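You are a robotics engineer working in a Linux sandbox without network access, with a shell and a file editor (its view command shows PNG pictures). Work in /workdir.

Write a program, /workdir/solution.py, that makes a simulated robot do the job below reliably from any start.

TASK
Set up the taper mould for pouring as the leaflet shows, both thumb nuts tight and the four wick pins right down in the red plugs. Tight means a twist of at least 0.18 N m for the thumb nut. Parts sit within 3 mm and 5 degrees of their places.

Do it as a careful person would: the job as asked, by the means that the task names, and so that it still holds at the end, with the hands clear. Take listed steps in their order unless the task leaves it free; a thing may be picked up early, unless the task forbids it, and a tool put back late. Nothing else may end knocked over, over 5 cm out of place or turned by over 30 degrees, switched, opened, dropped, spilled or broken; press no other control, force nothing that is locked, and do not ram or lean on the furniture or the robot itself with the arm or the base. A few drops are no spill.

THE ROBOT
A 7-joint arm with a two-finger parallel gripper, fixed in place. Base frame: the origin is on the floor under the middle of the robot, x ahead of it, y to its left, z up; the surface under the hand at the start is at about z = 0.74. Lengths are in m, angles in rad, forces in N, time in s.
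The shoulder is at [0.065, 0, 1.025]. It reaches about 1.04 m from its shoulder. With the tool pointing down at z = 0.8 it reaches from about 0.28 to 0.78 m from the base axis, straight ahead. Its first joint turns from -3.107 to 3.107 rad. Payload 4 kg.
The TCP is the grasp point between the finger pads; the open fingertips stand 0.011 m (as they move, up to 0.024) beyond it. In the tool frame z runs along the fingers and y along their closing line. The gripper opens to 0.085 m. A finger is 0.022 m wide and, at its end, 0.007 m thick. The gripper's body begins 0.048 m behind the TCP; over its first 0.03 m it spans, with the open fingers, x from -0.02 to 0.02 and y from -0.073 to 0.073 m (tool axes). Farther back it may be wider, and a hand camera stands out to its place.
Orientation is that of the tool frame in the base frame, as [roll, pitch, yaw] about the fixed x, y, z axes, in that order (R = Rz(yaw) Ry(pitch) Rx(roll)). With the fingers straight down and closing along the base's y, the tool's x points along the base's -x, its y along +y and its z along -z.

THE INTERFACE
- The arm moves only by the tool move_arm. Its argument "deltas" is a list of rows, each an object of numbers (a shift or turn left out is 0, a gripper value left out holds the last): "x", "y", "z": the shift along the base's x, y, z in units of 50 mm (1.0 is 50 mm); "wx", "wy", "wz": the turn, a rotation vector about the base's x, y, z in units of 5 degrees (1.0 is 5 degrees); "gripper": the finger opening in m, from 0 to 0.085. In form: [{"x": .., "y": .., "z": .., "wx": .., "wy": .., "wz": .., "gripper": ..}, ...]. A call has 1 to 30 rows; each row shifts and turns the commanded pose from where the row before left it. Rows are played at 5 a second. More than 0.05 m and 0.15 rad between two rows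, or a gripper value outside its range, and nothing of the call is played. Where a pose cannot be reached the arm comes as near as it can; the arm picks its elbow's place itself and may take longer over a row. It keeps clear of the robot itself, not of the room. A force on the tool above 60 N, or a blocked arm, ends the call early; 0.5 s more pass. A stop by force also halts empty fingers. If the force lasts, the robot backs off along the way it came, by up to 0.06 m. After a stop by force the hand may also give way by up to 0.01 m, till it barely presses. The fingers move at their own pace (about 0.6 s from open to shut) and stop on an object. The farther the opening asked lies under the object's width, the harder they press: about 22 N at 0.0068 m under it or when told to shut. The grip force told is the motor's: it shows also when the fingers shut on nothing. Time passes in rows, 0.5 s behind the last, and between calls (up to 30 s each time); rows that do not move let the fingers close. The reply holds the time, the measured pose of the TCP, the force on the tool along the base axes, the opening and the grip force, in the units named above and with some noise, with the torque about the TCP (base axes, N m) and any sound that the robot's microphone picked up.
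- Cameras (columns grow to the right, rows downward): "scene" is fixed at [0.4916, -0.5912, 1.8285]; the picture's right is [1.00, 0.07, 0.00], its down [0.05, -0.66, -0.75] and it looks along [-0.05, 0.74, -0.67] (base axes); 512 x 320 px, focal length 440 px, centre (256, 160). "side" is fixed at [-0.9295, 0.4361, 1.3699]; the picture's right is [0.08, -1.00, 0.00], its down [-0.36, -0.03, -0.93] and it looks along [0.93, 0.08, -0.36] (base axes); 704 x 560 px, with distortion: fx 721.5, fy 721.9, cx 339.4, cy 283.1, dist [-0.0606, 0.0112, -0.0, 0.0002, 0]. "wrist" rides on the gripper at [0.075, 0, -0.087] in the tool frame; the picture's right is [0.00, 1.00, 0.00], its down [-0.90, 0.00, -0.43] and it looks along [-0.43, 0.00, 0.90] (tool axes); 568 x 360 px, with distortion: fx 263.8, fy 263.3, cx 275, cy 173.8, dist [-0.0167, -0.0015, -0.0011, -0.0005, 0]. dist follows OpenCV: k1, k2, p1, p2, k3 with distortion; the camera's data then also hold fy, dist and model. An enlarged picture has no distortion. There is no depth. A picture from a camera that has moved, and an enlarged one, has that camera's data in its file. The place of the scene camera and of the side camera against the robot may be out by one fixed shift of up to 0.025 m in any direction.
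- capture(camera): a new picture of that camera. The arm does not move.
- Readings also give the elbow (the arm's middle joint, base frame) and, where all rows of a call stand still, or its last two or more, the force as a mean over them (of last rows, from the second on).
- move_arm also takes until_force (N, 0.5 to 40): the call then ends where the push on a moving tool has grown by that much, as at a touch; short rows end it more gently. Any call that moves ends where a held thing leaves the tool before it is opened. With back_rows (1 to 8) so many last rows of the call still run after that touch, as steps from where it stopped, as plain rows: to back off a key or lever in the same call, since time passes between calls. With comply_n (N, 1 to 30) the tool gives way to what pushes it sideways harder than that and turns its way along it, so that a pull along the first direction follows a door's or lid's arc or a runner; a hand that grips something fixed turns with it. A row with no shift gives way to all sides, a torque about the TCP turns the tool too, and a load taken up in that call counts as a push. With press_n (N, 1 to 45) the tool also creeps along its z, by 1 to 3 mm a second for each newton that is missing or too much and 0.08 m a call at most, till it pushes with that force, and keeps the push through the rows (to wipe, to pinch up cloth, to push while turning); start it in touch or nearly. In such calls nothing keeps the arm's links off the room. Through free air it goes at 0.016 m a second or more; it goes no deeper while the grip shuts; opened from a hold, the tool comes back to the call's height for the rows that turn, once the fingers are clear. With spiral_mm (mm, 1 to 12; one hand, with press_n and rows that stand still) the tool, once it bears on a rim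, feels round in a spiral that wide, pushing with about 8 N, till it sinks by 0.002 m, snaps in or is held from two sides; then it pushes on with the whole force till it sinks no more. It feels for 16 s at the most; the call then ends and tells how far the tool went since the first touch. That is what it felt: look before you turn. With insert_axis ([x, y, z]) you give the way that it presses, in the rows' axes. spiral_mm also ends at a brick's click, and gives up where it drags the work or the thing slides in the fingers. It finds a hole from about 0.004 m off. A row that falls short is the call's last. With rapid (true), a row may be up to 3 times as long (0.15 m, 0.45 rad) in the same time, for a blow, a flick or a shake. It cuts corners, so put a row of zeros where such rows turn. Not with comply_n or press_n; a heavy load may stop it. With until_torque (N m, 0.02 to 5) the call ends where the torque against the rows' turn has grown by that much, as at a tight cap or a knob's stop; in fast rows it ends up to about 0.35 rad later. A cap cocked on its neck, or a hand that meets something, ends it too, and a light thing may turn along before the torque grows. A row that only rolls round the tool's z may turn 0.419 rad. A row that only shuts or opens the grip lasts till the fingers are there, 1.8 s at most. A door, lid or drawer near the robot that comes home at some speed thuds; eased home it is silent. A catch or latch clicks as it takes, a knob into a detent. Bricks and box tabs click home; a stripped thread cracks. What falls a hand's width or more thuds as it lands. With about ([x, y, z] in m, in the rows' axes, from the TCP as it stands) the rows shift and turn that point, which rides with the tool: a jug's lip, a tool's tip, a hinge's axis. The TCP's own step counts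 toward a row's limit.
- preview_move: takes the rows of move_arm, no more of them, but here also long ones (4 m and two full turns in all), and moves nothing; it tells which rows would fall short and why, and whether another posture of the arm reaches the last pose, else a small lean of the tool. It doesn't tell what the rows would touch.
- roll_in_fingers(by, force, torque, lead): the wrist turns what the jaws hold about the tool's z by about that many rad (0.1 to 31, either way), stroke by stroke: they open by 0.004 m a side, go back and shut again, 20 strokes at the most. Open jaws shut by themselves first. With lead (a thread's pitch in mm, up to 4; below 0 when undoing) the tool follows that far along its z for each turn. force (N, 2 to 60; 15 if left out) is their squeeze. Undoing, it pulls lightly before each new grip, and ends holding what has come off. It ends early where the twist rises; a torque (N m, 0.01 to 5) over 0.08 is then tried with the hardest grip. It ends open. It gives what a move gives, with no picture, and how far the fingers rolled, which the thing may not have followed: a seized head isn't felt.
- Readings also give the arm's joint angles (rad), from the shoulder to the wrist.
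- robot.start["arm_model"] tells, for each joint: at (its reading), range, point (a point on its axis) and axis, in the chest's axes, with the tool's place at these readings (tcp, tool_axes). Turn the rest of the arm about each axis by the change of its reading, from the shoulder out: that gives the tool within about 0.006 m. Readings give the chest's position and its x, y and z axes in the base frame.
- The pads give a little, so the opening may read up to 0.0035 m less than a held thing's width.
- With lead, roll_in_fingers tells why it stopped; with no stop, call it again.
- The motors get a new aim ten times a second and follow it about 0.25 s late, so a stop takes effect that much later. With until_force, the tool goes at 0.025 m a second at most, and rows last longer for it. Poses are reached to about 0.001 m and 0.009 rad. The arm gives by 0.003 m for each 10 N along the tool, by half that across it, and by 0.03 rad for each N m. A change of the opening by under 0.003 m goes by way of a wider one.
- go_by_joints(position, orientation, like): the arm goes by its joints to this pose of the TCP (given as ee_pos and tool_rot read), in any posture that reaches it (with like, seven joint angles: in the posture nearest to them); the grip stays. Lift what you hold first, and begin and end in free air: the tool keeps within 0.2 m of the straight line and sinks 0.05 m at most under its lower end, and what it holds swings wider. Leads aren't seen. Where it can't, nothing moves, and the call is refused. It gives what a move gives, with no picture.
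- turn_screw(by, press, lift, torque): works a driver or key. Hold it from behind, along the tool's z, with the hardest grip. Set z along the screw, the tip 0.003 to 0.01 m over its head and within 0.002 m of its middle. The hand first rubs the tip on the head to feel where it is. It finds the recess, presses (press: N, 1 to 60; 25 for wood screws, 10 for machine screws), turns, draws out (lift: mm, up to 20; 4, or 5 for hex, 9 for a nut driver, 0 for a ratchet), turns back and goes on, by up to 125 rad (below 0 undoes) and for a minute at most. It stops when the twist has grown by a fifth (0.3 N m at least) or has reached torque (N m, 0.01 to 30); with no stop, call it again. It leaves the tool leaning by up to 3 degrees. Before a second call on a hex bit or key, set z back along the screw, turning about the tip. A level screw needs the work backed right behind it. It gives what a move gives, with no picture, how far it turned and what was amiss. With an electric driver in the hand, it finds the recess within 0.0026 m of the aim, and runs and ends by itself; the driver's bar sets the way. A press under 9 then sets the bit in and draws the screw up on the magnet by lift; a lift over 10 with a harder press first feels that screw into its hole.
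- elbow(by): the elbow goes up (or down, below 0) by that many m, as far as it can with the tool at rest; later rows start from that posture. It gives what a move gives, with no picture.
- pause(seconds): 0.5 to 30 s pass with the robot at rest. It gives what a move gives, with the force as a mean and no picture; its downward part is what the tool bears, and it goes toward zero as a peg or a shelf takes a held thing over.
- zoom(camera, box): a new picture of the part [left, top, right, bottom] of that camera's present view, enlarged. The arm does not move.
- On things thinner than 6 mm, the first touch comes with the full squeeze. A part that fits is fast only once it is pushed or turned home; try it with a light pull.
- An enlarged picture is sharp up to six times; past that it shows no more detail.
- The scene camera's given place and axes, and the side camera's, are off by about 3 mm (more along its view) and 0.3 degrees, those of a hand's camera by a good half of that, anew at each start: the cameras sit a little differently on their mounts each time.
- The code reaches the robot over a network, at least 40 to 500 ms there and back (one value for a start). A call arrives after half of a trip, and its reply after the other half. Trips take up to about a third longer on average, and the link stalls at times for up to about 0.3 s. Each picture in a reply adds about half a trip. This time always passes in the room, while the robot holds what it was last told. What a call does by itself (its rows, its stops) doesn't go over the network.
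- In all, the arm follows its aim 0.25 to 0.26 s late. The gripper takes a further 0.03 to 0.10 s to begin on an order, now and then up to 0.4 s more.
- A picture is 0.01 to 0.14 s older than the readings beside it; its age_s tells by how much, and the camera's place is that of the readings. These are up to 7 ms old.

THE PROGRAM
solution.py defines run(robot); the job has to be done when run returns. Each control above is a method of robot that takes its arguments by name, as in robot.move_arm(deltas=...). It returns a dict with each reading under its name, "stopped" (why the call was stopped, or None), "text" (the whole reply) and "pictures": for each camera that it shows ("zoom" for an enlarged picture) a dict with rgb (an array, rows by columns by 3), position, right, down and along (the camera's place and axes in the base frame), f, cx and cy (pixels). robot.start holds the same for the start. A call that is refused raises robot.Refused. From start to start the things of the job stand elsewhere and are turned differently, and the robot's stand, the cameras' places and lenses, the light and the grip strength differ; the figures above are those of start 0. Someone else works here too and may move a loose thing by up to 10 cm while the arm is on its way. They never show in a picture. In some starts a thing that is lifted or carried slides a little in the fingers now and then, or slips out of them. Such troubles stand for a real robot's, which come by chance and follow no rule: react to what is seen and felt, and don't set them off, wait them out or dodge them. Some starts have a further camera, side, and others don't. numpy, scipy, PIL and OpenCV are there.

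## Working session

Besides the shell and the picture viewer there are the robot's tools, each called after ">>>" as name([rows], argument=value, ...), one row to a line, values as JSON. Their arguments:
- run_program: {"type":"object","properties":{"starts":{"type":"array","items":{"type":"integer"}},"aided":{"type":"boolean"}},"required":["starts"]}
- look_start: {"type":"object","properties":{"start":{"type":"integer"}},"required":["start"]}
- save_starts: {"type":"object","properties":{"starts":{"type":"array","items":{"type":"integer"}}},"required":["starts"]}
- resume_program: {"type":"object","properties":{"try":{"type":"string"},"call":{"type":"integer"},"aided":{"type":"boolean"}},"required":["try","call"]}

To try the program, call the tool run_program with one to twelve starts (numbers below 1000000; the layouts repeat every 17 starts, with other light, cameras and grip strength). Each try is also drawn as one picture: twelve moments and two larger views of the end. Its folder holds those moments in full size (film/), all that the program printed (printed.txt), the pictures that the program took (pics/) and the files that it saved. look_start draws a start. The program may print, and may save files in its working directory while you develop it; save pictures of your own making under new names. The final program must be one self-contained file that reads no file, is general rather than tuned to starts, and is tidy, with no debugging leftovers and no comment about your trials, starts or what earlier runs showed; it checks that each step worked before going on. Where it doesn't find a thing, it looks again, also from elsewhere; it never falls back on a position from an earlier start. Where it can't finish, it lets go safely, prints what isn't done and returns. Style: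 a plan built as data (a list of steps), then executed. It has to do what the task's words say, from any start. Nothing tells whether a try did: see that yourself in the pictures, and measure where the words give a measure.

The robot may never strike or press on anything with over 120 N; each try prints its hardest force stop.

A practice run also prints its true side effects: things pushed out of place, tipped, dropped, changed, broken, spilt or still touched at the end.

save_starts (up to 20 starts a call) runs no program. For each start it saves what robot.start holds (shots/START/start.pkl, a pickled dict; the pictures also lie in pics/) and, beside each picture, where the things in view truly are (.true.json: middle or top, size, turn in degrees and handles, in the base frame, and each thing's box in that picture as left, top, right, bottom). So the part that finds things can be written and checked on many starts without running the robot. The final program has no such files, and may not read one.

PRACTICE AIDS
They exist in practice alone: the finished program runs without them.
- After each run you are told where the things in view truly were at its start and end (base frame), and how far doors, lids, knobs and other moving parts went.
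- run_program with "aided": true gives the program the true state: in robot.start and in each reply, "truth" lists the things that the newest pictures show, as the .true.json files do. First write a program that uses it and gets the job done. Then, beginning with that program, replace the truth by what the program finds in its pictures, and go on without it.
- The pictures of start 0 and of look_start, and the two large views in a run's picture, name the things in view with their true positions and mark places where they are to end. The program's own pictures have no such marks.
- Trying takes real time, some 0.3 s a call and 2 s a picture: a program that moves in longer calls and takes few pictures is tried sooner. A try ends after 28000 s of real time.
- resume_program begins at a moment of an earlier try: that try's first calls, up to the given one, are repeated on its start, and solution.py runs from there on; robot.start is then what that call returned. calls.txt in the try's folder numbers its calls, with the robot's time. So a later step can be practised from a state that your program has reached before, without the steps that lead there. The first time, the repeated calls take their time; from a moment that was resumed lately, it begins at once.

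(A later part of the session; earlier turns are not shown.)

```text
truly, at the end (base frame, m): mould base middle [0.407, 0.377, 0.817], turned 45.0 degrees; tip plug middle [0.391, 0.361, 0.764], turned 130.0 degrees; tip plug middle [0.423, 0.393, 0.764], turned -140.0 degrees; tip plug middle [0.358, 0.328, 0.764], turned 157.0 degrees; tip plug middle [0.456, 0.425, 0.764], turned 119.0 degrees; mould tube middle [0.423, 0.394, 0.811], turned 124.0 degrees; mould tube middle [0.358, 0.328, 0.811], turned -151.0 degrees; mould tube middle [0.455, 0.425, 0.811], turned -127.0 degrees; mould tube middle [0.391, 0.361, 0.811], turned -25.0 degrees; pouring head middle [0.407, 0.377, 0.862], turned 45.0 degrees; pin guide middle [0.407, 0.377, 0.877], turned 45.0 degrees; wick pin middle [0.137, 0.549, 0.744], turned -84.0 degrees; wick pin middle [0.39, 0.361, 0.832], turned 1.0 degrees; wick pin middle [0.542, 0.226, 0.744], turned 41.0 degrees; wick pin middle [0.221, 0.47, 0.744], turned -164.0 degrees; thumb nut middle [0.489, 0.458, 0.888], turned -92.0 degrees
wick pin 1 through the guide: the pin does not go in
wick pin 2 through the guide: the pin does not go in
wick pin 2 through the guide: something has been moved
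wick pin 2 through the guide: the pin does not go in
wick pin 2 through the guide: something has been moved
wick pin 2 through the guide: the pin is not as it was seen
wick pin 2 through the guide: the pin is not as it was seen
wick pin 2 through the guide: something has been moved
wick pin 2 through the guide: something has been moved
wick pin 2 through the guide: something has been moved
wick pin 2 through the guide: something has been moved
wick pin 2 through the guide: something has been moved
wick pin 2 through the guide: something has been moved
wick pin 2 through the guide: something has been moved
wick pin 2 through the guide: something has been moved
wick pin 2 through the guide: something has been moved
wick pin 2 through the guide: something has been moved
wick pin 2 through the guide: something has been moved
wick pin 2 through the guide: something has been moved
wick pin 2 through the guide: something has been moved
wick pin 2 through the guide: something has been moved
wick pin 2 through the guide: something has been moved
wick pin 2 through the guide: something has been moved
wick pin 2 through the guide: something has been moved
Stopping: the pin cannot be gripped
Not done: wick pin 2 through the guide
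Not done: wick pin 2 right down in its plug
Not done: wick pin 3 through the guide
Not done: wick pin 3 right down in its plug
Not done: wick pin 4 through the guide
Not done: wick pin 4 right down in its plug
Not done: the whole mould looked over
calls 1491 real 8102 cpu 856

start 107: the program ran to its end; ended at 2405 s after 838 calls; force stops 0; side effects: none; picture: runs/017_start107/film.png
truly, at the start (base frame, m): mould base middle [0.492, 0.159, 0.817], turned 25.0 degrees; tip plug middle [0.578, 0.549, 0.752], turned -8.0 degrees; tip plug middle [0.399, 0.386, 0.752], turned -100.0 degrees; tip plug middle [0.463, 0.429, 0.752], turned -110.0 degrees; tip plug middle [0.479, 0.347, 0.752], turned -8.0 degrees; mould tube middle [0.343, 0.404, 0.785], turned 53.0 degrees; mould tube middle [0.437, 0.548, 0.785], turned 124.0 degrees; mould tube middle [0.556, 0.488, 0.795], turned 68.0 degrees; mould tube middle [0.609, 0.431, 0.775], turned 29.0 degrees; pouring head middle [0.638, 0.445, 0.752], turned -88.0 degrees; pin guide middle [0.651, -0.155, 0.756], turned -90.0 degrees; wick pin middle [0.565, -0.059, 0.812], turned -96.0 degrees; wick pin middle [0.56, -0.109, 0.812], turned -96.0 degrees; wick pin middle [0.553, -0.157, 0.812], turned -96.0 degrees; wick pin middle [0.548, -0.207, 0.812], turned -96.0 degrees; thumb nut middle [0.349, 0.016, 0.747], turned -93.0 degrees
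truly, at the end (base frame, m): mould base middle [0.492, 0.159, 0.817], turned 25.0 degrees; tip plug middle [0.555, 0.188, 0.764], turned -65.0 degrees; tip plug middle [0.513, 0.168, 0.764], turned -114.0 degrees; tip plug middle [0.429, 0.13, 0.764], turned 176.0 degrees; tip plug middle [0.47, 0.149, 0.764], turned -25.0 degrees; mould tube middle [0.429, 0.13, 0.811], turned 22.0 degrees; mould tube middle [0.512, 0.168, 0.811], turned 92.0 degrees; mould tube middle [0.47, 0.149, 0.811], turned 47.0 degrees; mould tube middle [0.609, 0.431, 0.775], turned 29.0 degrees; pouring head middle [0.638, 0.445, 0.752], turned -88.0 degrees; pin guide middle [0.651, -0.155, 0.756], turned -90.0 degrees; wick pin middle [0.565, -0.059, 0.812], turned -96.0 degrees; wick pin middle [0.56, -0.109, 0.812], turned -96.0 degrees; wick pin middle [0.553, -0.157, 0.812], turned -96.0 degrees; wick pin middle [0.548, -0.207, 0.812], turned -96.0 degrees; thumb nut middle [0.349, 0.016, 0.747], turned -93.0 degrees
tube 3 on its plug: the tube has left the fingers
tube 4 on its plug: something has been moved
tube 4 on its plug: something has been moved
tube 4 on its plug: the tube is not as it was seen
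Stopping: the tube cannot be gripped
Not done: tube 4 on its plug
Not done: pouring head on the tubes
Not done: pin guide on the head
Not done: thumb nut 1 on its stud
Not done: thumb nut 1 run down
Not done: thumb nut 2 on its stud
Not done: thumb nut 2 snug
Not done: thumb nut 1 snug
Not done: thumb nut 2 tight
Not done: thumb nut 1 tight
Not done: thumb nut 2 still tight
Not done: wick pin 1 through the guide
Not done: wick pin 1 right down in its plug
Not done: wick pin 2 through the guide
Not done: wick pin 2 right down in its plug
Not done: wick pin 3 through the guide
Not done: wick pin 3 right down in its plug
Not done: wick pin 4 through the guide
Not done: wick pin 4 right down in its plug
Not done: the whole mould looked over
calls 838 real 4067 cpu 825

start 111: the program ran to its end; ended at 2272 s after 868 calls; force stops 0; side effects: none; picture: runs/017_start111/film.png
truly, at the start (base frame, m): mould base middle [0.379, 0.314, 0.817], turned 7.0 degrees; tip plug middle [0.047, 0.643, 0.752], turned 152.0 degrees; tip plug middle [0.1, 0.541, 0.752], turned 110.0 degrees; tip plug middle [0.214, 0.554, 0.752], turned -139.0 degrees; tip plug middle [0.228, 0.418, 0.752], turned 10.0 degrees; mould tube middle [0.473, 0.507, 0.785], turned 138.0 degrees; mould tube middle [0.266, 0.754, 0.785], turned -26.0 degrees; mould tube middle [0.347, 0.491, 0.785], turned 133.0 degrees; mould tube middle [0.258, 0.461, 0.785], turned 138.0 degrees; pouring head middle [0.365, 0.744, 0.752], turned -136.0 degrees; pin guide middle [0.711, 0.28, 0.756], turned -45.0 degrees; wick pin middle [0.574, 0.285, 0.812], turned -44.0 degrees; wick pin middle [0.61, 0.25, 0.812], turned -44.0 degrees; wick pin middle [0.644, 0.215, 0.812], turned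 -44.0 degrees; wick pin middle [0.68, 0.18, 0.812], turned -44.0 degrees; thumb nut middle [0.467, 0.183, 0.747], turned -73.0 degrees
truly, at the end (base frame, m): mould base middle [0.379, 0.314, 0.817], turned 7.0 degrees; tip plug middle [0.31, 0.305, 0.764], turned 134.0 degrees; tip plug middle [0.401, 0.316, 0.764], turned 78.0 degrees; tip plug middle [0.356, 0.311, 0.764], turned -141.0 degrees; tip plug middle [0.447, 0.322, 0.764], turned 44.0 degrees; mould tube middle [0.356, 0.312, 0.811], turned 127.0 degrees; mould tube middle [0.446, 0.322, 0.811], turned -39.0 degrees; mould tube middle [0.401, 0.316, 0.811], turned 100.0 degrees; mould tube middle [0.31, 0.305, 0.811], turned 130.0 degrees; pouring head middle [0.379, 0.314, 0.862], turned -173.0 degrees; pin guide middle [0.379, 0.314, 0.878], turned 7.0 degrees; wick pin middle [0.357, 0.311, 0.832], turned -4.0 degrees; wick pin middle [0.401, 0.449, 0.744], turned -96.0 degrees; wick pin middle [0.424, 0.157, 0.744], turned 54.0 degrees; wick pin middle [0.197, 0.443, 0.744], turned -114.0 degrees; thumb nut middle [0.265, 0.299, 0.889], turned -100.0 degrees
tube 4 on its plug: the hand met something on its way down
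wick pin 1 through the guide: the pin does not go in
wick pin 2 through the guide: the pin does not go in
wick pin 2 through the guide: the pin does not go in
wick pin 2 through the guide: something has been moved
wick pin 2 through the guide: something has been moved
wick pin 2 through the guide: row 1 steps farther than a row can; nothing moved
wick pin 2 through the guide: row 1 steps farther than a row can; nothing moved
wick pin 2 through the guide: row 1 steps farther than a row can; nothing moved
wick pin 2 through the guide: row 1 steps farther than a row can; nothing moved
wick pin 2 through the guide: row 1 steps farther than a row can; nothing moved
wick pin 2 through the guide: row 1 steps farther than a row can; nothing moved
wick pin 2 through the guide: row 1 steps farther than a row can; nothing moved
wick pin 2 through the guide: row 1 steps farther than a row can; nothing moved
wick pin 2 through the guide: row 1 steps farther than a row can; nothing moved
wick pin 2 through the guide: row 1 steps farther than a row can; nothing moved
wick pin 2 through the guide: row 1 steps farther than a row can; nothing moved
wick pin 2 through the guide: row 1 steps farther than a row can; nothing moved
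wick pin 2 through the guide: row 1 steps farther than a row can; nothing moved
wick pin 2 through the guide: row 1 steps farther than a row can; nothing moved
wick pin 2 through the guide: row 1 steps farther than a row can; nothing moved
wick pin 2 through the guide: row 1 steps farther than a row can; nothing moved
wick pin 2 through the guide: row 1 steps farther than a row can; nothing moved
wick pin 2 through the guide: row 1 steps farther than a row can; nothing moved
wick pin 2 through the guide: row 1 steps farther than a row can; nothing moved
wick pin 2 through the guide: row 1 steps farther than a row can; nothing moved
Stopping: too much has gone wrong
While leaving: row 1 steps farther than a row can; nothing moved
Not done: wick pin 2 through the guide
Not done: wick pin 2 right down in its plug
Not done: wick pin 3 through the guide
Not done: wick pin 3 right down in its plug
Not done: wick pin 4 through the guide
Not done: wick pin 4 right down in its plug
Not done: the whole mould looked over
calls 847 real 4684 cpu 317

start 113: the program ran to its end; ended at 2003 s after 791 calls; force stops 0; side effects: none; picture: runs/017_start113/film.png
truly, at the start (base frame, m): mould base middle [0.217, 0.504, 0.817], turned 44.0 degrees; tip plug middle [0.031, 0.807, 0.752], turned 116.0 degrees; tip plug middle [-0.087, 0.674, 0.752], turned 77.0 degrees; tip plug middle [0.054, 0.586, 0.752], turned -28.0 degrees; tip plug middle [0.111, 0.557, 0.752], turned -168.0 degrees; mould tube middle [0.235, 0.634, 0.785], turned 91.0 degrees; mould tube middle [0.058, 0.689, 0.785], turned -156.0 degrees; mould tube middle [0.397, 0.507, 0.785], turned -14.0 degrees; mould tube middle [-0.024, 0.757, 0.785], turned -27.0 degrees; pouring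 head middle [0.172, 0.801, 0.752], turned -43.0 degrees; pin guide middle [0.568, 0.402, 0.756], turned -45.0 degrees; wick pin middle [0.452, 0.4, 0.812], turned -44.0 degrees; wick pin middle [0.487, 0.365, 0.812], turned -44.0 degrees; wick pin middle [0.521, 0.33, 0.812], turned -44.0 degrees; wick pin middle [0.556, 0.295, 0.812], turned -44.0 degrees; thumb nut middle [0.315, 0.365, 0.747], turned -17.0 degrees
truly, at the end (base frame, m): mould base middle [0.217, 0.504, 0.817], turned 44.0 degrees; tip plug middle [0.266, 0.553, 0.764], turned 51.0 degrees; tip plug middle [0.167, 0.457, 0.764], turned 87.0 degrees; tip plug middle [0.2, 0.488, 0.764], turned -15.0 degrees; tip plug middle [0.233, 0.52, 0.764], turned -154.0 degrees; mould tube middle [0.167, 0.456, 0.811], turned 71.0 degrees; mould tube middle [0.201, 0.488, 0.811], turned -159.0 degrees; mould tube middle [0.233, 0.52, 0.811], turned 17.0 degrees; mould tube middle [0.266, 0.553, 0.811], turned -49.0 degrees; pouring head middle [0.217, 0.505, 0.862], turned -136.0 degrees; pin guide middle [0.216, 0.505, 0.878], turned 44.0 degrees; wick pin middle [0.232, 0.521, 0.832], turned 11.0 degrees; wick pin middle [0.166, 0.457, 0.832], turned 0.0 degrees; wick pin middle [0.265, 0.553, 0.832], turned -124.0 degrees; wick pin middle [0.199, 0.489, 0.832], turned 13.0 degrees; thumb nut middle [0.134, 0.424, 0.889], turned -45.0 degrees
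plug 1 in its socket: the plug is not as it was seen
wick pin 1 right down in its plug: the pin is not right down
wick pin 4 through the guide: the pin does not go in
wick pin 4 through the guide: the pin is not as it was seen
calls 791 real 4267 cpu 192

start 114: the program ran to its end; ended at 4621 s after 1528 calls; force stops 0; side effects: none; picture: runs/017_start114/film.png
truly, at the start (base frame, m): mould base middle [0.511, 0.103, 0.817], turned -91.0 degrees; tip plug middle [0.41, 0.482, 0.752], turned 80.0 degrees; tip plug middle [0.37, 0.306, 0.752], turned -31.0 degrees; tip plug middle [0.477, 0.373, 0.752], turned 171.0 degrees; tip plug middle [0.486, 0.318, 0.752], turned -79.0 degrees; mould tube middle [0.562, 0.541, 0.785], turned -28.0 degrees; mould tube middle [0.345, 0.199, 0.785], turned -12.0 degrees; mould tube middle [0.425, 0.101, 0.785], turned -102.0 degrees; mould tube middle [0.373, 0.134, 0.785], turned -113.0 degrees; pouring head middle [0.717, 0.469, 0.752], turned -138.0 degrees; pin guide middle [0.651, -0.205, 0.756], turned -90.0 degrees; wick pin middle [0.556, -0.082, 0.812], turned -88.0 degrees; wick pin middle [0.558, -0.131, 0.812], turned -88.0 degrees; wick pin middle [0.558, -0.18, 0.812], turned -88.0 degrees; wick pin middle [0.56, -0.23, 0.812], turned -88.0 degrees; thumb nut middle [0.436, -0.073, 0.747], turned 153.0 degrees
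truly, at the end (base frame, m): mould base middle [0.511, 0.102, 0.817], turned -91.0 degrees; tip plug middle [0.512, 0.125, 0.764], turned 94.0 degrees; tip plug middle [0.511, 0.079, 0.764], turned -31.0 degrees; tip plug middle [0.512, 0.172, 0.764], turned 174.0 degrees; tip plug middle [0.511, 0.033, 0.764], turned -56.0 degrees; mould tube middle [0.512, 0.172, 0.811], turned -18.0 degrees; mould tube middle [0.511, 0.08, 0.811], turned -31.0 degrees; mould tube middle [0.51, 0.034, 0.811], turned -82.0 degrees; mould tube middle [0.512, 0.125, 0.811], turned -80.0 degrees; pouring head middle [0.511, 0.103, 0.862], turned -91.0 degrees; pin guide middle [0.511, 0.102, 0.878], turned 89.0 degrees; wick pin middle [0.511, 0.125, 0.832], turned -34.0 degrees; wick pin middle [0.511, 0.079, 0.832], turned -35.0 degrees; wick pin middle [0.38, 0.269, 0.744], turned -169.0 degrees; wick pin middle [0.51, 0.033, 0.832], turned 79.0 degrees; thumb nut middle [0.509, -0.013, 0.889], turned 95.0 degrees
plug 3 in its socket: the plug is not as it was seen
wick pin 1 through the guide: the pin does not go in
wick pin 2 through the guide: the pin does not go in
wick pin 3 through the guide: the pin is not as it was seen
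wick pin 3 through the guide: the pin is not as it was seen
wick pin 3 through the guide: the pin is not as it was seen
wick pin 3 through the guide: the pin is not as it was seen
wick pin 3 through the guide: the pin is not as it was seen
wick pin 3 through the guide: the pin is not as it was seen
wick pin 3 through the guide: the pin is not as it was seen
wick pin 4 through the guide: the pin is not as it was seen
wick pin 4 through the guide: something has been moved
wick pin 4 through the guide: the pin is not as it was seen
wick pin 4 through the guide: the pin is not as it was seen
wick pin 4 through the guide: the pin is not as it was seen
wick pin 4 through the guide: the pin is not as it was seen
wick pin 4 through the guide: the pin is not as it was seen
wick pin 4 through the guide: the pin is not as it was seen
wick pin 4 through the guide: the pin is not as it was seen
Stopping: the pin cannot be gripped
Not done: wick pin 4 through the guide
Not done: wick pin 4 right down in its plug
Not done: the whole mould looked over
calls 1528 real 8684 cpu 1178

start 115: the program ran to its end; ended at 1891 s after 708 calls; force stops 0; side effects: none; picture: runs/017_start115/film.png
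truly, at the start (base frame, m): mould base middle [0.401, -0.054, 0.817], turned 82.0 degrees; tip plug middle [0.324, 0.414, 0.752], turned -42.0 degrees; tip plug middle [0.474, 0.249, 0.752], turned 115.0 degrees; tip plug middle [0.418, 0.213, 0.752], turned 94.0 degrees; tip plug middle [0.492, 0.096, 0.752], turned -164.0 degrees; mould tube middle [0.52, 0.012, 0.785], turned 166.0 degrees; mould tube middle [0.308, 0.198, 0.785], turned -22.0 degrees; mould tube middle [0.575, -0.084, 0.785], turned -168.0 degrees; mould tube middle [0.63, -0.064, 0.785], turned 168.0 degrees; pouring head middle [0.634, 0.184, 0.752], turned 88.0 degrees; pin guide middle [0.651, -0.305, 0.756], turned -90.0 degrees; wick pin middle [0.567, -0.175, 0.812], turned -97.0 degrees; wick pin middle [0.562, -0.224, 0.812], turned -97.0 degrees; wick pin middle [0.554, -0.272, 0.812], turned -97.0 degrees; wick pin middle [0.548, -0.322, 0.812], turned -97.0 degrees; thumb nut middle [0.485, -0.265, 0.747], turned -105.0 degrees
truly, at the end (base frame, m): mould base middle [0.404, -0.054, 0.817], turned 84.0 degrees; tip plug middle [0.401, -0.078, 0.764], turned -100.0 degrees; tip plug middle [0.396, -0.123, 0.764], turned 63.0 degrees; tip plug middle [0.407, -0.031, 0.764], turned 148.0 degrees; tip plug middle [0.412, 0.015, 0.764], turned -111.0 degrees; mould tube middle [0.412, 0.014, 0.811], turned -127.0 degrees; mould tube middle [0.396, -0.123, 0.811], turned -117.0 degrees; mould tube middle [0.407, -0.032, 0.811], turned -110.0 degrees; mould tube middle [0.401, -0.078, 0.811], turned 175.0 degrees; pouring head middle [0.403, -0.054, 0.862], turned -96.0 degrees; pin guide middle [0.403, -0.055, 0.878], turned -96.0 degrees; wick pin middle [0.407, -0.032, 0.832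], turned -87.0 degrees; wick pin middle [0.392, -0.328, 0.744], turned 138.0 degrees; wick pin middle [0.56, -0.012, 0.744], turned 167.0 degrees; wick pin middle [0.401, -0.077, 0.832], turned -72.0 degrees; thumb nut middle [0.391, -0.169, 0.889], turned -67.0 degrees
wick pin 3 through the guide: the pin does not go in
wick pin 3 through the guide: the pin does not go in
wick pin 3 through the guide: the pin is not as it was seen
wick pin 3 through the guide: the fingers did not close on the pin
Stopping: the pin cannot be gripped
Not done: wick pin 3 through the guide
Not done: wick pin 3 right down in its plug
Not done: wick pin 4 through the guide
Not done: wick pin 4 right down in its plug
Not done: the whole mould looked over
calls 708 real 4107 cpu 243

start 116: the program ran to its end; ended at 3535 s after 1277 calls; force stops 0; side effects: none; picture: runs/017_start116/film.png
truly, at the start (base frame, m): mould base middle [0.32, 0.371, 0.817], turned -136.0 degrees; tip plug middle [0.051, 0.829, 0.752], turned -7.0 degrees; tip plug middle [0.049, 0.623, 0.752], turned -66.0 degrees; tip plug middle [0.124, 0.549, 0.752], turned 77.0 degrees; tip plug middle [0.218, 0.527, 0.752], turned -131.0 degrees; mould tube middle [0.016, 0.582, 0.785], turned -48.0 degrees; mould tube middle [0.319, 0.568, 0.785], turned 56.0 degrees; mould tube middle [0.151, 0.738, 0.795], turned -156.0 degrees; mould tube middle [0.104, 0.656, 0.785], turned 122.0 degrees; pouring head middle [0.207, 0.766, 0.752], turned -43.0 degrees; pin guide middle [0.657, 0.317, 0.756], turned -46.0 degrees; wick pin middle [0.514, 0.336, 0.812], turned -46.0 degrees; wick pin middle [0.548, 0.3, 0.812], turned -46.0 degrees; wick pin middle [0.58, 0.263, 0.812], turned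 -46.0 degrees; wick pin middle [0.615, 0.227, 0.812], turned -46.0 degrees; thumb nut middle [0.427, 0.207, 0.747], turned -72.0 degrees
truly, at the end (base frame, m): mould base middle [0.32, 0.371, 0.817], turned -136.0 degrees; tip plug middle [0.369, 0.419, 0.764], turned 10.0 degrees; tip plug middle [0.303, 0.355, 0.764], turned -72.0 degrees; tip plug middle [0.271, 0.323, 0.764], turned 79.0 degrees; tip plug middle [0.336, 0.387, 0.764], turned -132.0 degrees; mould tube middle [0.271, 0.323, 0.811], turned -61.0 degrees; mould tube middle [0.303, 0.355, 0.811], turned 45.0 degrees; mould tube middle [0.338, 0.48, 0.764], turned -176.0 degrees; mould tube middle [0.336, 0.386, 0.811], turned 106.0 degrees; pouring head middle [0.207, 0.766, 0.752], turned -43.0 degrees; pin guide middle [0.657, 0.317, 0.756], turned -46.0 degrees; wick pin middle [0.514, 0.336, 0.812], turned -46.0 degrees; wick pin middle [0.548, 0.3, 0.812], turned -46.0 degrees; wick pin middle [0.58, 0.263, 0.812], turned -46.0 degrees; wick pin middle [0.615, 0.227, 0.812], turned -46.0 degrees; thumb nut middle [0.427, 0.207, 0.747], turned -72.0 degrees
plug 4 in its socket: the plug has left the fingers
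tube 4 on its plug: the tube has left the fingers
tube 4 on its plug: the arm did not get there
tube 4 on its plug: the arm did not get there
tube 4 on its plug: the arm did not get there
tube 4 on its plug: the arm did not get there
tube 4 on its plug: the arm did not get there
tube 4 on its plug: the arm did not get there
tube 4 on its plug: the arm did not get there
tube 4 on its plug: the arm did not get there
tube 4 on its plug: the arm did not get there
tube 4 on its plug: the arm did not get there
tube 4 on its plug: the arm did not get there
tube 4 on its plug: the arm did not get there
tube 4 on its plug: the arm did not get there
tube 4 on its plug: the arm did not get there
tube 4 on its plug: the arm did not get there
tube 4 on its plug: the arm did not get there
tube 4 on its plug: the arm did not get there
tube 4 on its plug: the arm did not get there
tube 4 on its plug: the arm did not get there
tube 4 on its plug: the arm did not get there
tube 4 on its plug: the arm did not get there
tube 4 on its plug: the arm did not get there
tube 4 on its plug: the arm did not get there
tube 4 on its plug: the arm did not get there
Stopping: too much has gone wrong
Not done: tube 4 on its plug
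Not done: pouring head on the tubes
Not done: pin guide on the head
Not done: thumb nut 1 on its stud
Not done: thumb nut 1 run down
Not done: thumb nut 2 on its stud
Not done: thumb nut 2 snug
Not done: thumb nut 1 snug
Not done: thumb nut 2 tight
Not done: thumb nut 1 tight
Not done: thumb nut 2 still tight
Not done: wick pin 1 through the guide
Not done: wick pin 1 right down in its plug
Not done: wick pin 2 through the guide
Not done: wick pin 2 right down in its plug
Not done: wick pin 3 through the guide
Not done: wick pin 3 right down in its plug
Not done: wick pin 4 through the guide
Not done: wick pin 4 right down in its plug
Not done: the whole mould looked over
calls 1277 real 4605 cpu 337

start 117: the program ran to its end; ended at 8196 s after 2764 calls; force stops 0; side effects: none; picture: runs/017_start117/film.png
truly, at the start (base frame, m): mould base middle [0.425, 0.063, 0.817], turned 21.0 degrees; tip plug middle [0.325, 0.433, 0.752], turned -18.0 degrees; tip plug middle [0.328, 0.333, 0.752], turned -26.0 degrees; tip plug middle [0.514, 0.264, 0.752], turned 8.0 degrees; tip plug middle [0.366, 0.205, 0.752], turned -147.0 degrees; mould tube middle [0.556, 0.46, 0.785], turned -62.0 degrees; mould tube middle [0.652, 0.1, 0.785], turned 94.0 degrees; mould tube middle [0.55, 0.185, 0.753], turned -83.0 degrees; mould tube middle [0.611, 0.002, 0.785], turned -71.0 degrees; pouring head middle [0.725, 0.483, 0.752], turned 65.0 degrees; pin guide middle [0.641, -0.213, 0.756], turned -93.0 degrees; wick pin middle [0.532, -0.147, 0.812], turned -87.0 degrees; wick pin middle [0.535, -0.197, 0.812], turned -87.0 degrees; wick pin middle [0.535, -0.246, 0.812], turned -87.0 degrees; wick pin middle [0.538, -0.296, 0.812], turned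 -87.0 degrees; thumb nut middle [0.355, -0.072, 0.747], turned -56.0 degrees
truly, at the end (base frame, m): mould base middle [0.425, 0.063, 0.817], turned 21.0 degrees; tip plug middle [0.403, 0.055, 0.764], turned -61.0 degrees; tip plug middle [0.489, 0.087, 0.764], turned -69.0 degrees; tip plug middle [0.446, 0.072, 0.764], turned -31.0 degrees; tip plug middle [0.36, 0.039, 0.764], turned -176.0 degrees; mould tube middle [0.403, 0.056, 0.811], turned -84.0 degrees; mould tube middle [0.446, 0.072, 0.811], turned 73.0 degrees; mould tube middle [0.55, 0.185, 0.753], turned -83.0 degrees; mould tube middle [0.359, 0.039, 0.811], turned -75.0 degrees; pouring head middle [0.725, 0.483, 0.752], turned 65.0 degrees; pin guide middle [0.641, -0.213, 0.756], turned -93.0 degrees; wick pin middle [0.532, -0.147, 0.812], turned -87.0 degrees; wick pin middle [0.535, -0.197, 0.812], turned -87.0 degrees; wick pin middle [0.535, -0.246, 0.812], turned -87.0 degrees; wick pin middle [0.538, -0.296, 0.812], turned -87.0 degrees; thumb nut middle [0.355, -0.072, 0.747], turned -56.0 degrees
tube 4 on its plug: something has been moved
tube 4 on its plug: the tube is not as it was seen
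tube 4 on its plug: something has been moved
tube 4 on its plug: something has been moved
tube 4 on its plug: something has been moved
tube 4 on its plug: the tube is not as it was seen
tube 4 on its plug: something has been moved
tube 4 on its plug: the tube is not as it was seen
tube 4 on its plug: the tube is not as it was seen
tube 4 on its plug: something has been moved
tube 4 on its plug: the tube is not as it was seen
tube 4 on its plug: something has been moved
tube 4 on its plug: the tube is not as it was seen
tube 4 on its plug: something has been moved
tube 4 on its plug: the tube is not as it was seen
tube 4 on its plug: the tube is not as it was seen
tube 4 on its plug: the tube is not as it was seen
tube 4 on its plug: the tube is not as it was seen
tube 4 on its plug: the tube is not as it was seen
tube 4 on its plug: something has been moved
tube 4 on its plug: the tube is not as it was seen
Stopping: the tube cannot be gripped
Not done: tube 4 on its plug
Not done: pouring head on the tubes
Not done: pin guide on the head
Not done: thumb nut 1 on its stud
Not done: thumb nut 1 run down
Not done: thumb nut 2 on its stud
Not done: thumb nut 2 snug
Not done: thumb nut 1 snug
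Not done: thumb nut 2 tight
Not done: thumb nut 1 tight
Not done: thumb nut 2 still tight
Not done: wick pin 1 through the guide
Not done: wick pin 1 right down in its plug
Not done: wick pin 2 through the guide
Not done: wick pin 2 right down in its plug
Not done: wick pin 3 through the guide
Not done: wick pin 3 right down in its plug
Not done: wick pin 4 through the guide
Not done: wick pin 4 right down in its plug
Not done: the whole mould looked over
calls 2764 real 11910 cpu 2250

start 118: the program ran to its end; ended at 3922 s after 1322 calls; force stops 0; side effects: none; picture: runs/017_start118/film.png
truly, at the start (base frame, m): mould base middle [0.476, 0.126, 0.817], turned -2.0 degrees; tip plug middle [0.434, 0.527, 0.752], turned -38.0 degrees; tip plug middle [0.37, 0.406, 0.752], turned 28.0 degrees; tip plug middle [0.509, 0.215, 0.752], turned -65.0 degrees; tip plug middle [0.406, 0.211, 0.752], turned -58.0 degrees; mould tube middle [0.362, 0.304, 0.785], turned 154.0 degrees; mould tube middle [0.342, 0.486, 0.785], turned -75.0 degrees; mould tube middle [0.467, 0.458, 0.785], turned -109.0 degrees; mould tube middle [0.727, 0.402, 0.785], turned 136.0 degrees; pouring head middle [0.638, 0.395, 0.752], turned -88.0 degrees; pin guide middle [0.652, -0.203, 0.756], turned -93.0 degrees; wick pin middle [0.562, -0.071, 0.812], turned -92.0 degrees; wick pin middle [0.56, -0.121, 0.812], turned -92.0 degrees; wick pin middle [0.557, -0.169, 0.812], turned -92.0 degrees; wick pin middle [0.555, -0.22, 0.812], turned -92.0 degrees; thumb nut middle [0.577, -0.006, 0.747], turned 154.0 degrees
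truly, at the end (base frame, m): mould base middle [0.475, 0.126, 0.817], turned -2.0 degrees; tip plug middle [0.406, 0.129, 0.764], turned -74.0 degrees; tip plug middle [0.544, 0.125, 0.764], turned 15.0 degrees; tip plug middle [0.498, 0.126, 0.764], turned -33.0 degrees; tip plug middle [0.452, 0.127, 0.764], turned -100.0 degrees; mould tube middle [0.406, 0.129, 0.811], turned 108.0 degrees; mould tube middle [0.498, 0.126, 0.811], turned -129.0 degrees; mould tube middle [0.452, 0.128, 0.811], turned -144.0 degrees; mould tube middle [0.545, 0.125, 0.811], turned 111.0 degrees; pouring head middle [0.475, 0.127, 0.862], turned 178.0 degrees; pin guide middle [0.475, 0.127, 0.878], turned -2.0 degrees; wick pin middle [0.412, 0.304, 0.744], turned 33.0 degrees; wick pin middle [0.427, -0.067, 0.746], turned -145.0 degrees; wick pin middle [0.394, 0.458, 0.744], turned 77.0 degrees; wick pin middle [0.42, -0.109, 0.744], turned -31.0 degrees; thumb nut middle [0.59, 0.123, 0.888], turned -59.0 degrees
wick pin 1 through the guide: the pin does not go in
wick pin 1 through the guide: the pin does not go in
wick pin 1 through the guide: the pin does not go in
wick pin 1 through the guide: something has been moved
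wick pin 1 through the guide: the pin does not go in
wick pin 1 through the guide: something has been moved
wick pin 1 through the guide: the arm did not get there
wick pin 1 through the guide: something has been moved
wick pin 1 through the guide: the fingers did not close on the pin
wick pin 1 through the guide: the arm did not get there
wick pin 1 through the guide: the fingers did not close on the pin
Stopping: the pin cannot be gripped
Not done: wick pin 1 through the guide
Not done: wick pin 1 right down in its plug
Not done: wick pin 2 through the guide
Not done: wick pin 2 right down in its plug
Not done: wick pin 3 through the guide
Not done: wick pin 3 right down in its plug
Not done: wick pin 4 through the guide
Not done: wick pin 4 right down in its plug
Not done: the whole mould looked over
calls 1322 real 7644 cpu 987
```

```bash
cd /workdir; pkill -f fake.py; pkill -f "for s in 3 4"; tail -qn1 /tmp/fk/*.txt | cut -c1-330; du -sh runs; df -h /workdir | tail -1; awk '/^> screw/{c++} c>=1{print} /^> fetch \(.pin/{exit}' runs/017_start113/trace.txt | grep -v "truth\|fit head\|> check_m" | cut -c1-220 | head -90
```

```text
L0 s3 OK sim 1501 calls 610 cpu 186 {'recover': 3, 'stage': 2} ['plug', 'plug', 'moved tube', 'tube'] [] []
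L0 s4 FAIL 11 sim 2464 calls 1033 cpu 652 {'recover': 11, 'stage': 21, 'drag': 12} ['plug', 'plug', 'tube', 'tube', 'tube', 'tube', 'tube', 'guide', 'moved nut', 'guide', 'guide', 'nut'] ['hit pin f=None held=guide'] ['Stopping: no nut can be made ready']
L10 s3 FAIL 10 sim 2114 calls 935 cpu 480 {'recover': 11, 'stage': 33, 'drag': 12} ['tube', 'tube', 'moved tube', 'tube', 'guide', 'nut', 'nut', 'nut', 'nut', 'nut', 'nut', 'moved nut', 'moved nut'] ['hit pin f=None held=guide'] ['tube 2 on its plug: something has been moved', 'Stopping: no nut can be made ready']
L10 s4 OK sim 2302 calls 955 cpu 416 {'recover': 9, 'stage': 9} ['plug', 'plug', 'plug', 'plug', 'plug', 'head', 'guide', 'moved nut', 'moved nut', 'nut'] [] ['thumb nut 2 on its stud: something has been moved']
L15 s3 FAIL 15 sim 2559 calls 1052 cpu 447 {'recover': 10, 'stage': 16, 'drag': 2} ['plug', 'plug', 'tube', 'guide', 'nut', 'nut', 'pin', 'pin', 'pin', 'pin'] [] ['Stopping: the pin cannot be gripped']
L15 s4 OK sim 1784 calls 728 cpu 380 {'recover': 4, 'stage': 6} ['tube', 'moved nut', 'tube', 'nut', 'nut'] [] []
L1 s2 FAIL 11 sim 3352 calls 1428 cpu 965 {'recover': 17, 'stage': 30, 'drag': 12} ['plug', 'moved tube', 'plug', 'plug', 'plug', 'plug', 'plug', 'plug', 'tube', 'tube', 'moved guide', 'tube', 'tube', 'tube', 'tube', 'moved head', 'tube', 'tube', 'nut', 'nut'] [] ['Stopping: no nut can be made ready']
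L2 s3 FAIL 15 sim 1989 calls 852 cpu 238 {'recover': 9, 'stage': 5, 'drag': 1} ['plug', 'tube', 'tube', 'tube', 'tube', 'tube', 'guide', 'guide', 'pin'] [] ['Stopping: the pin cannot be gripped']
L2 s4 FAIL 9 sim 991 calls 486 cpu 492 {'recover': 4, 'stage': 10, 'drag': 2} ['plug', 'plug', 'tube', 'guide', 'moved nut'] [] ['Stopping: the guide cannot be gripped']
L5 s3 FAIL 11 sim 2032 calls 854 cpu 304 {'recover': 6, 'stage': 20, 'drag': 12} ['plug', 'moved nut', 'tube', 'moved guide', 'head', 'guide', 'nut', 'nut', 'moved nut'] [] ['Stopping: no nut can be made ready']
L5 s4 FAIL 11 sim 1525 calls 619 cpu 443 {'stage': 17, 'recover': 3, 'drag': 12} ['head', 'guide', 'nut', 'moved nut'] [] ['Stopping: no nut can be made ready']
L6 s3 OK sim 1688 calls 693 cpu 171 {'recover': 4, 'stage': 4} ['plug', 'nut', 'pin', 'pin'] [] []
L6 s4 OK sim 2188 calls 895 cpu 439 {'recover': 7, 'stage': 9} ['plug', 'plug', 'moved tube', 'plug', 'tube', 'pin', 'pin', 'pin'] [] []
L7 s3 FAIL 8 sim 2564 calls 1236 cpu 558 {'recover': 25, 'stage': 25, 'drag': 2} ['tube', 'tube', 'tube', 'tube', 'head', 'head', 'head', 'moved nut', 'moved nut', 'moved guide', 'moved head'] ['hit pin f=None held=tube', 'hit head f=6 held=None', 'hit head f=6 held=None', 'hit head f=6 held=None', 'hit head f=6 held=None', 'hit
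L7 s4 OK sim 1394 calls 579 cpu 296 {'recover': 2, 'stage': 4} ['plug', 'tube'] ['hit pin f=None held=tube'] []
L8 s3 OK sim 1388 calls 565 cpu 123 {'recover': 2, 'stage': 1} ['tube', 'pin'] [] []
L8 s4 FAIL 8 sim 3103 calls 1381 cpu 897 {'stage': 31, 'recover': 25, 'drag': 5} ['tube', 'head', 'moved guide'] ['hit head f=6 held=None', 'hit head f=6 held=None', 'hit head f=6 held=None', 'hit head f=6 held=None', 'hit head f=6 held=None', 'hit head f=6 held=None'] ['pouring head on the tubes: the hand met something on its w
2.4G	runs
/dev/vda        252G  3.9G   78G   5% /
```

```bash
cd /workdir && python3 - <<'E'
import re
L=open('runs/017_start113/trace.txt').read().split('\n')
i=next(k for k,l in enumerate(L) if l.startswith('> screw'))
j=next(k for k,l in enumerate(L) if l.startswith("> fetch ('pin"))
for l in L[i:j]:
    if l.startswith('> screw') or 'roll' in l or 'fit nut' in l and 'foot14' in l: print(l[:210])
    if 'truth' in l: print('   ',re.findall(r"\('(?:nut|head|guide)'[^)]*\)",l))
print()
for l in L[j:j+110]: print(l[:200] if 'truth' not in l else re.findall(r"\('(?:pin)'[^)]*\)",l))
E
```

```text
Traceback (most recent call last):
  File "<stdin>", line 3, in <module>
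StopIteration
```

```bash
cd /workdir && for s in 113 103 104 115; do echo == $s; grep -E "roll\[|fit nut.*foot14|KEYS" runs/017_start$s/trace.txt | sed -e "s/'force': 15, //; s/, 'lead': 1.0//; s/the twist at the wrist/TW/" | cut -c1-200 | awk '/fit nut/{print "      ",$5,$(NF-6),$(NF-5),$(NF-4),$(NF-3),$(NF-2),$(NF-1);next}{print}' | head -32; done
```

```text
== 113
       q1.00 -0.0] foot148.1 err [-0.1 0.6 -0.8]
   #394 t865 roll[0] {'by': 31, 'torque': 0.06} p [ 134.0  424.4  914.5] F [-0.1 -0.1 -0.4] w38.7 j3 0.2 j7 -2.3  fingers rolled: 14.835
   #395 t926 roll[0] {'by': 16.58092653589793, 'torque': 0.06} p [ 133.8  424.2  912.6] F [-0.5 -0.1  0.0] w38.7 j3 0.3 j7 -2.8  fingers rolled: 13.09
   #396 t955 roll[0] {'by': 3.490926535897928, 'torque': 0.06} p [ 134.0  424.7  912.1] F [-0.5  0.2 -0.1] w38.7 j3 -0.4 j7 -0.3  fingers rolled: 3.491
       q1.00 0.0] foot143.4 err [-0.2 0.9 -0.5]
       417, foot142.9 err [ 0.0 0.8 -1.0]
       q0.99 foot148.1 err [ 165.2 160.3 4.2]
   #437 t1106 roll[0] {'by': 31, 'torque': 0.06} p [ 299.1  584.5  913.2] F [-0.1  0.3 -0.5] w36.1 j3 0.2 j7 -2.4  fingers rolled: 15.184
   #438 t1178 roll[0] {'by': 31, 'torque': 0.06} p [ 299.1  584.7  911.3] F [ 0.0  0.5 -0.3] w36.1 j3 0.4 j7 -2.7  fingers rolled: 16.057
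   #439 t1236 roll[0] {'by': 19.024482457436694, 'torque': 0.06} p [ 298.8  584.4  909.9] F [-0.2 -0.1 -0.3] w36.6 j3 -0.2 j7 -0.2 TW rose to the torque asked for fingers rolled: 7.295
       q0.99 -0.0] foot142.3 err [165.4 160.5 -1.6]
   #451 t1306 roll[0] {'by': 18.84955592153876, 'torque': 0.06} p [ 134.2  424.7  911.7] F [ 0.3 -0.8 -0.7] w39.2 j3 -0.4 j7 -0.2 TW rose to the torque asked for fingers rolled: 5.044
       q1.00 0.0] foot142.4 err [-0.1 0.8 -0.5]
   #463 t1344 roll[0] {'by': 18.84955592153876, 'torque': 0.27} p [ 299.3  584.2  912.6] F [ 0.4 -0.4  0.6] w39.4 j3 -0.2 j7 -0.2 TW rose to the torque asked for fingers rolled: 1.082
       q1.00 0.0] foot142.2 err [165.4 160.7 -0.7]
   #472 t1378 roll[0] {'by': 18.84955592153876, 'torque': 0.27} p [ 134.5  424.2  912.8] F [-0.8  0.3  0.3] w37.2 j3 0.0 j7 -1.7 TW rose to the torque asked for fingers rolled: 2.391
       q1.00 0.0] foot141.0 err [-0.2 1.0 -1.9]
   #482 t1408 roll[0] {'by': 18.84955592153876, 'torque': 0.27} p [ 299.6  584.8  909.4] F [-0.2  0.3  0.3] w37.9 j3 -0.2 j7 -0.2 TW rose to the torque asked for fingers rolled: 0.209
       q0.97 0.0] foot142.1 err [165.1 160.7 -0.8]
       528, -0.0] foot141.4 err [165.6 160.2 -1.5]
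       528, foot141.8 err [ 0.0 0.7 -1.1]
       641, -0.0] foot141.7 err [165.5 160.2 -1.2]
       641, 0.0] foot141.9 err [-0.2 0.8 -1.0]
       641, 0.0] foot141.9 err [-0.2 0.8 -1.0]
       707, 0.0] foot141.7 err [165.5 160.2 -1.2]
       707, 0.0] foot141.9 err [-0.0 0.9 -1.0]
       707, 0.0] foot141.9 err [-0.0 0.9 -1.0]
       720, -0.0] foot141.4 err [165.5 160.0 -1.6]
       720, 0.0] foot141.7 err [-0.0 0.8 -1.2]
       786, -0.0] foot141.3 err [165.7 160.3 -1.6]
       786, foot141.7 err [ 0.0 0.8 -1.2]
== 103
       q0.91 -0.0] foot146.3 err [-70.6 134.4 145.4]
   #387 t936 roll[0] {'by': 31, 'torque': 0.06} p [ 380.9   16.1  913.1] F [ 0.4 -0.5  0.0] w38.4 j3 0.4 j7 -2.7  fingers rolled: 12.235
   #388 t995 roll[0] {'by': 19.18092653589793, 'torque': 0.06} p [ 380.6   15.8  911.5] F [ 0.5 -0.4  0.6] w37.3 j3 0.5 j7 -2.7  fingers rolled: 12.566
   #389 t1032 roll[0] {'by': 6.61492653589793, 'torque': 0.06} p [ 380.2   15.7  910.7] F [ 0.4 -0.5 -0.2] w37.3 j3 1.4 j7 -2.4  fingers rolled: 6.615
       q1.00 0.0] foot142.1 err [-71.3 133.4 141.2]
       q1.00 foot147.0 err [ 0.3 0.8 -1.9]
   #424 t1152 roll[0] {'by': 31, 'torque': 0.06} p [ 610.2   15.1  913.1] F [-0.3 -0.2  0.6] w39.1 j3 0.8 j7 -3.0  fingers rolled: 15.882
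   #425 t1225 roll[0] {'by': 31, 'torque': 0.06} p [ 609.9   15.3  911.6] F [ 0.2 -0.1  0.9] w38.6 j3 0.8 j7 -2.9  fingers rolled: 15.708
   #426 t1279 roll[0] {'by': 18.675482457436694, 'torque': 0.06} p [ 610.3   15.1  911.1] F [ 1.1 -0.2  1.0] w36.9 j3 0.1 j7 -0.3 TW rose to the torque asked for fingers rolled: 7.121
       q0.97 foot141.6 err [ 1.0 0.7 -1.3]
   #436 t1330 roll[0] {'by': 18.84955592153876, 'torque': 0.06} p [ 380.3   15.9  908.5] F [ 0.5 -0.6 -0.1] w38.9 j3 1.1 j7 -1.1 TW rose to the torque asked for fingers rolled: 5.463
       q0.94 -0.0] foot141.7 err [-229.2 0.6 -1.2]
       450, foot140.6 err [ 0.5 -0.4 -2.3]
       450, foot140.7 err [ 0.4 -0.4 -2.2]
       450, -0.0] foot141.6 err [-229.8 1.5 -1.3]
       450, -0.0] foot141.6 err [-229.8 1.6 -1.3]
   #457 t1398 roll[0] {'by': 18.84955592153876, 'torque': 0.27} p [ 610.1   15.1  910.6] F [ 0.2  1.0 -0.6] w38.4 j3 0.1 j7 -1.3 TW rose to the torque asked for fingers rolled: 1.065
       q1.00 foot140.7 err [ 1.0 0.5 -1.2]
   #466 t1443 roll[0] {'by': 18.84955592153876, 'torque': 0.27} p [ 380.5   16.2  910.4] F [-0.6 -0.5  1.1] w38.3 j3 -0.2 j7 0.2 TW rose to the torque asked for fingers rolled: 2.81
       q0.99 -0.0] foot141.3 err [-229.6 1.5 -0.6]
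       479, foot140.5 err [ 0.4 -0.4 -1.4]
       479, foot140.6 err [ 0.4 -0.4 -1.3]
       479, -0.0] foot141.4 err [-229.6 1.6 -0.5]
       479, -0.0] foot141.4 err [-229.6 1.6 -0.5]
   #489 t1510 roll[0] {'by': 18.84955592153876, 'torque': 0.27} p [ 610.0   14.7  910.8] F [ 0.4  0.4  0.5] w39.3 j3 -0.3 j7 0.1 TW rose to the torque asked for fingers rolled: 0.785
       q1.00 foot140.4 err [ 0.2 0.6 -1.5]
       568, foot140.5 err [ 0.4 -0.4 -1.4]
       568, foot140.5 err [ 0.4 -0.4 -1.4]
       568, -0.0] foot141.2 err [-229.7 1.7 -0.7]
       568, -0.0] foot141.2 err [-229.7 1.7 -0.7]
       648, foot140.8 err [ 0.2 -0.4 -1.2]
       648, -0.0] foot141.4 err [-229.6 1.6 -0.5]
== 104
       q0.85 foot146.2 err [ 64.0 58.5 145.3]
   #359 t1031 roll[0] {'by': 31, 'torque': 0.06} p [ 543.6   39.7  912.6] F [-0.3 -1.2 -0.9] w37.4 j3 0.9 j7 -3.1  fingers rolled: 16.057
   #360 t1101 roll[0] {'by': 15.358926535897933, 'torque': 0.06} p [ 543.2   39.5  910.9] F [ 0.4 -0.1 -1.1] w37.4 j3 0.8 j7 -2.8  fingers rolled: 15.359
       q0.90 foot142.8 err [ 64.6 58.9 141.9]
       q0.96 0.0] foot146.8 err [-0.7 -0.3 -2.1]
   #389 t1226 roll[0] {'by': 31, 'torque': 0.06} p [ 598.3  263.4  912.8] F [ 0.3  1.0 -0.6] w37.4 j3 0.5 j7 -2.8  fingers rolled: 15.708
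   #390 t1287 roll[0] {'by': 31, 'torque': 0.06} p [ 597.7  263.1  910.6] F [ 1.4 -0.4  0.1] w37.4 j3 0.6 j7 -2.8  fingers rolled: 12.566
   #391 t1357 roll[0] {'by': 21.991482457436692, 'torque': 0.06} p [ 597.2  263.4  908.4] F [ 0.4 -0.1  0.0] w37.3 j3 0.1 j7 -1.0  fingers rolled: 10.629
   #392 t1369 roll[0] {'by': 11.362482457436695, 'torque': 0.06} p [ 597.3  263.7  908.4] F [ 0.5  0.5  0.3] w37.4 j3 0.2 j7 -1.2 TW rose to the torque asked for fingers rolled: 0.052
       q0.99 0.0] foot141.6 err [-0.0 0.4 -1.3]
   #400 t1418 roll[0] {'by': 18.84955592153876, 'torque': 0.06} p [ 543.8   39.6  910.7] F [ 0.7 -0.3  0.2] w37.7 j3 0.3 j7 -0.9 TW rose to the torque asked for fingers rolled: 3.718
       q0.99 foot142.1 err [ -54.4 -223.2 -0.8]
   #409 t1454 roll[0] {'by': 18.84955592153876, 'torque': 0.27} p [ 598.3  263.2  911.1] F [-1.5 -0.3 -0.1] w38.4 j3 -0.1 j7 -0.0 TW rose to the torque asked for fingers rolled: 0.942
       q1.00 0.0] foot141.0 err [-0.0 0.1 -0.9]
   #419 t1495 roll[0] {'by': 18.84955592153876, 'torque': 0.27} p [ 544.1   39.9  910.5] F [ 0.1 -0.1  0.0] w39.7 j3 0.7 j7 -2.4 TW rose to the torque asked for fingers rolled: 3.246
       q0.94 foot141.8 err [ -54.3 -223.2 -0.1]
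   #432 t1535 roll[0] {'by': 18.84955592153876, 'torque': 0.27} p [ 598.5  263.4  911.5] F [ 0.3  0.0 -0.5] w37.7 j3 -0.5 j7 -0.2 TW rose to the torque asked for fingers rolled: 0.035
       q1.00 foot141.4 err [ 0.1 0.4 -0.5]
       503, -0.0] foot141.0 err [-0.5 0.6 -0.9]
       503, foot141.3 err [ -53.6 -223.0 -0.6]
       577, -0.0] foot141.3 err [-0.6 0.6 -0.6]
       577, foot141.5 err [ -53.7 -222.9 -0.4]
       629, -0.0] foot140.9 err [-0.4 0.7 -1.0]
       629, -0.0] foot140.9 err [-0.4 0.7 -1.0]
       629, foot141.3 err [ -53.6 -223.0 -0.6]
       629, foot141.3 err [ -53.6 -223.0 -0.6]
== 115
       q0.96 -0.0] foot148.0 err [-0.3 0.6 -0.9]
   #291 t678 roll[0] {'by': 31, 'torque': 0.06} p [ 386.1 -167.9  912.9] F [-0.5  0.1  0.3] w37.3 j3 1.5 j7 -3.1  fingers rolled: 16.581
   #292 t739 roll[0] {'by': 14.834926535897933, 'torque': 0.06} p [ 386.0 -167.8  911.0] F [ 0.2 -0.4  0.4] w37.3 j3 1.5 j7 -3.1  fingers rolled: 12.566
   #293 t762 roll[0] {'by': 2.268926535897935, 'torque': 0.06} p [ 385.9 -167.9  911.3] F [-0.4  0.0  0.5] w37.3 j3 1.3 j7 -2.4  fingers rolled: 2.269
       q1.00 0.0] foot142.3 err [-0.0 -0.5 -1.6]
       315, 0.0] foot142.8 err [-0.5 0.3 -1.1]
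       q1.00 foot147.0 err [ 25.0 229.2 3.1]
   #334 t904 roll[0] {'by': 31, 'torque': 0.06} p [ 417.1   60.1  912.3] F [ 0.9  0.1  0.1] w37.1 j3 0.4 j7 -2.5  fingers rolled: 15.184
   #335 t971 roll[0] {'by': 31, 'torque': 0.06} p [ 417.0   59.8  909.7] F [-0.5  0.1 -0.9] w35.8 j3 1.6 j7 -3.1  fingers rolled: 13.963
   #336 t1038 roll[0] {'by': 21.118482457436695, 'torque': 0.06} p [ 416.6   60.2  908.5] F [-0.1  0.3  0.5] w35.8 j3 0.9 j7 -1.2 TW rose to the torque asked for fingers rolled: 9.652
       q0.96 foot142.6 err [ 26.4 228.4 -1.3]
   #349 t1094 roll[0] {'by': 18.84955592153876, 'torque': 0.06} p [ 391.2 -169.0  909.5] F [-0.1  0.1  0.5] w38.8 j3 0.9 j7 -0.7 TW rose to the torque asked for fingers rolled: 4.206
       q1.00 foot142.0 err [ 0.5 0.4 -0.9]
   #361 t1132 roll[0] {'by': 18.84955592153876, 'torque': 0.27} p [ 417.1   59.9  911.1] F [ 0.6 -0.7 -0.3] w37.4 j3 -0.4 j7 -0.1 TW rose to the torque asked for fingers rolled: 0.908
       q1.00 foot141.3 err [ 25.3 229.0 -1.6]
   #370 t1166 roll[0] {'by': 18.84955592153876, 'torque': 0.27} p [ 391.6 -168.9  911.3] F [-0.2  0.4 -0.2] w37.1 j3 0.7 j7 -2.2 TW rose to the torque asked for fingers rolled: 3.211
       q1.00 foot141.1 err [ 0.2 -0.2 -1.8]
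   #380 t1198 roll[0] {'by': 18.84955592153876, 'torque': 0.27} p [ 416.6   60.0  910.5] F [ 0.6 -0.4 -0.5] w37.9 j3 -0.5 j7 -0.4 TW rose to the torque asked for fingers rolled: 0.017
       q0.99 foot141.1 err [ 25.4 229.2 -1.8]
       527, foot141.5 err [ 25.7 228.8 -1.4]
       527, 0.0] foot141.9 err [-0.3 0.3 -1.0]
       601, foot141.7 err [ 25.8 228.8 -1.2]
       601, 0.0] foot141.8 err [-0.4 0.5 -1.1]
       619, foot141.7 err [ 25.9 228.7 -1.2]
       619, 0.0] foot141.8 err [-0.4 0.4 -1.1]
       671, foot141.4 err [ 25.9 228.9 -1.5]
       671, 0.0] foot141.8 err [-0.2 0.5 -1.1]
```

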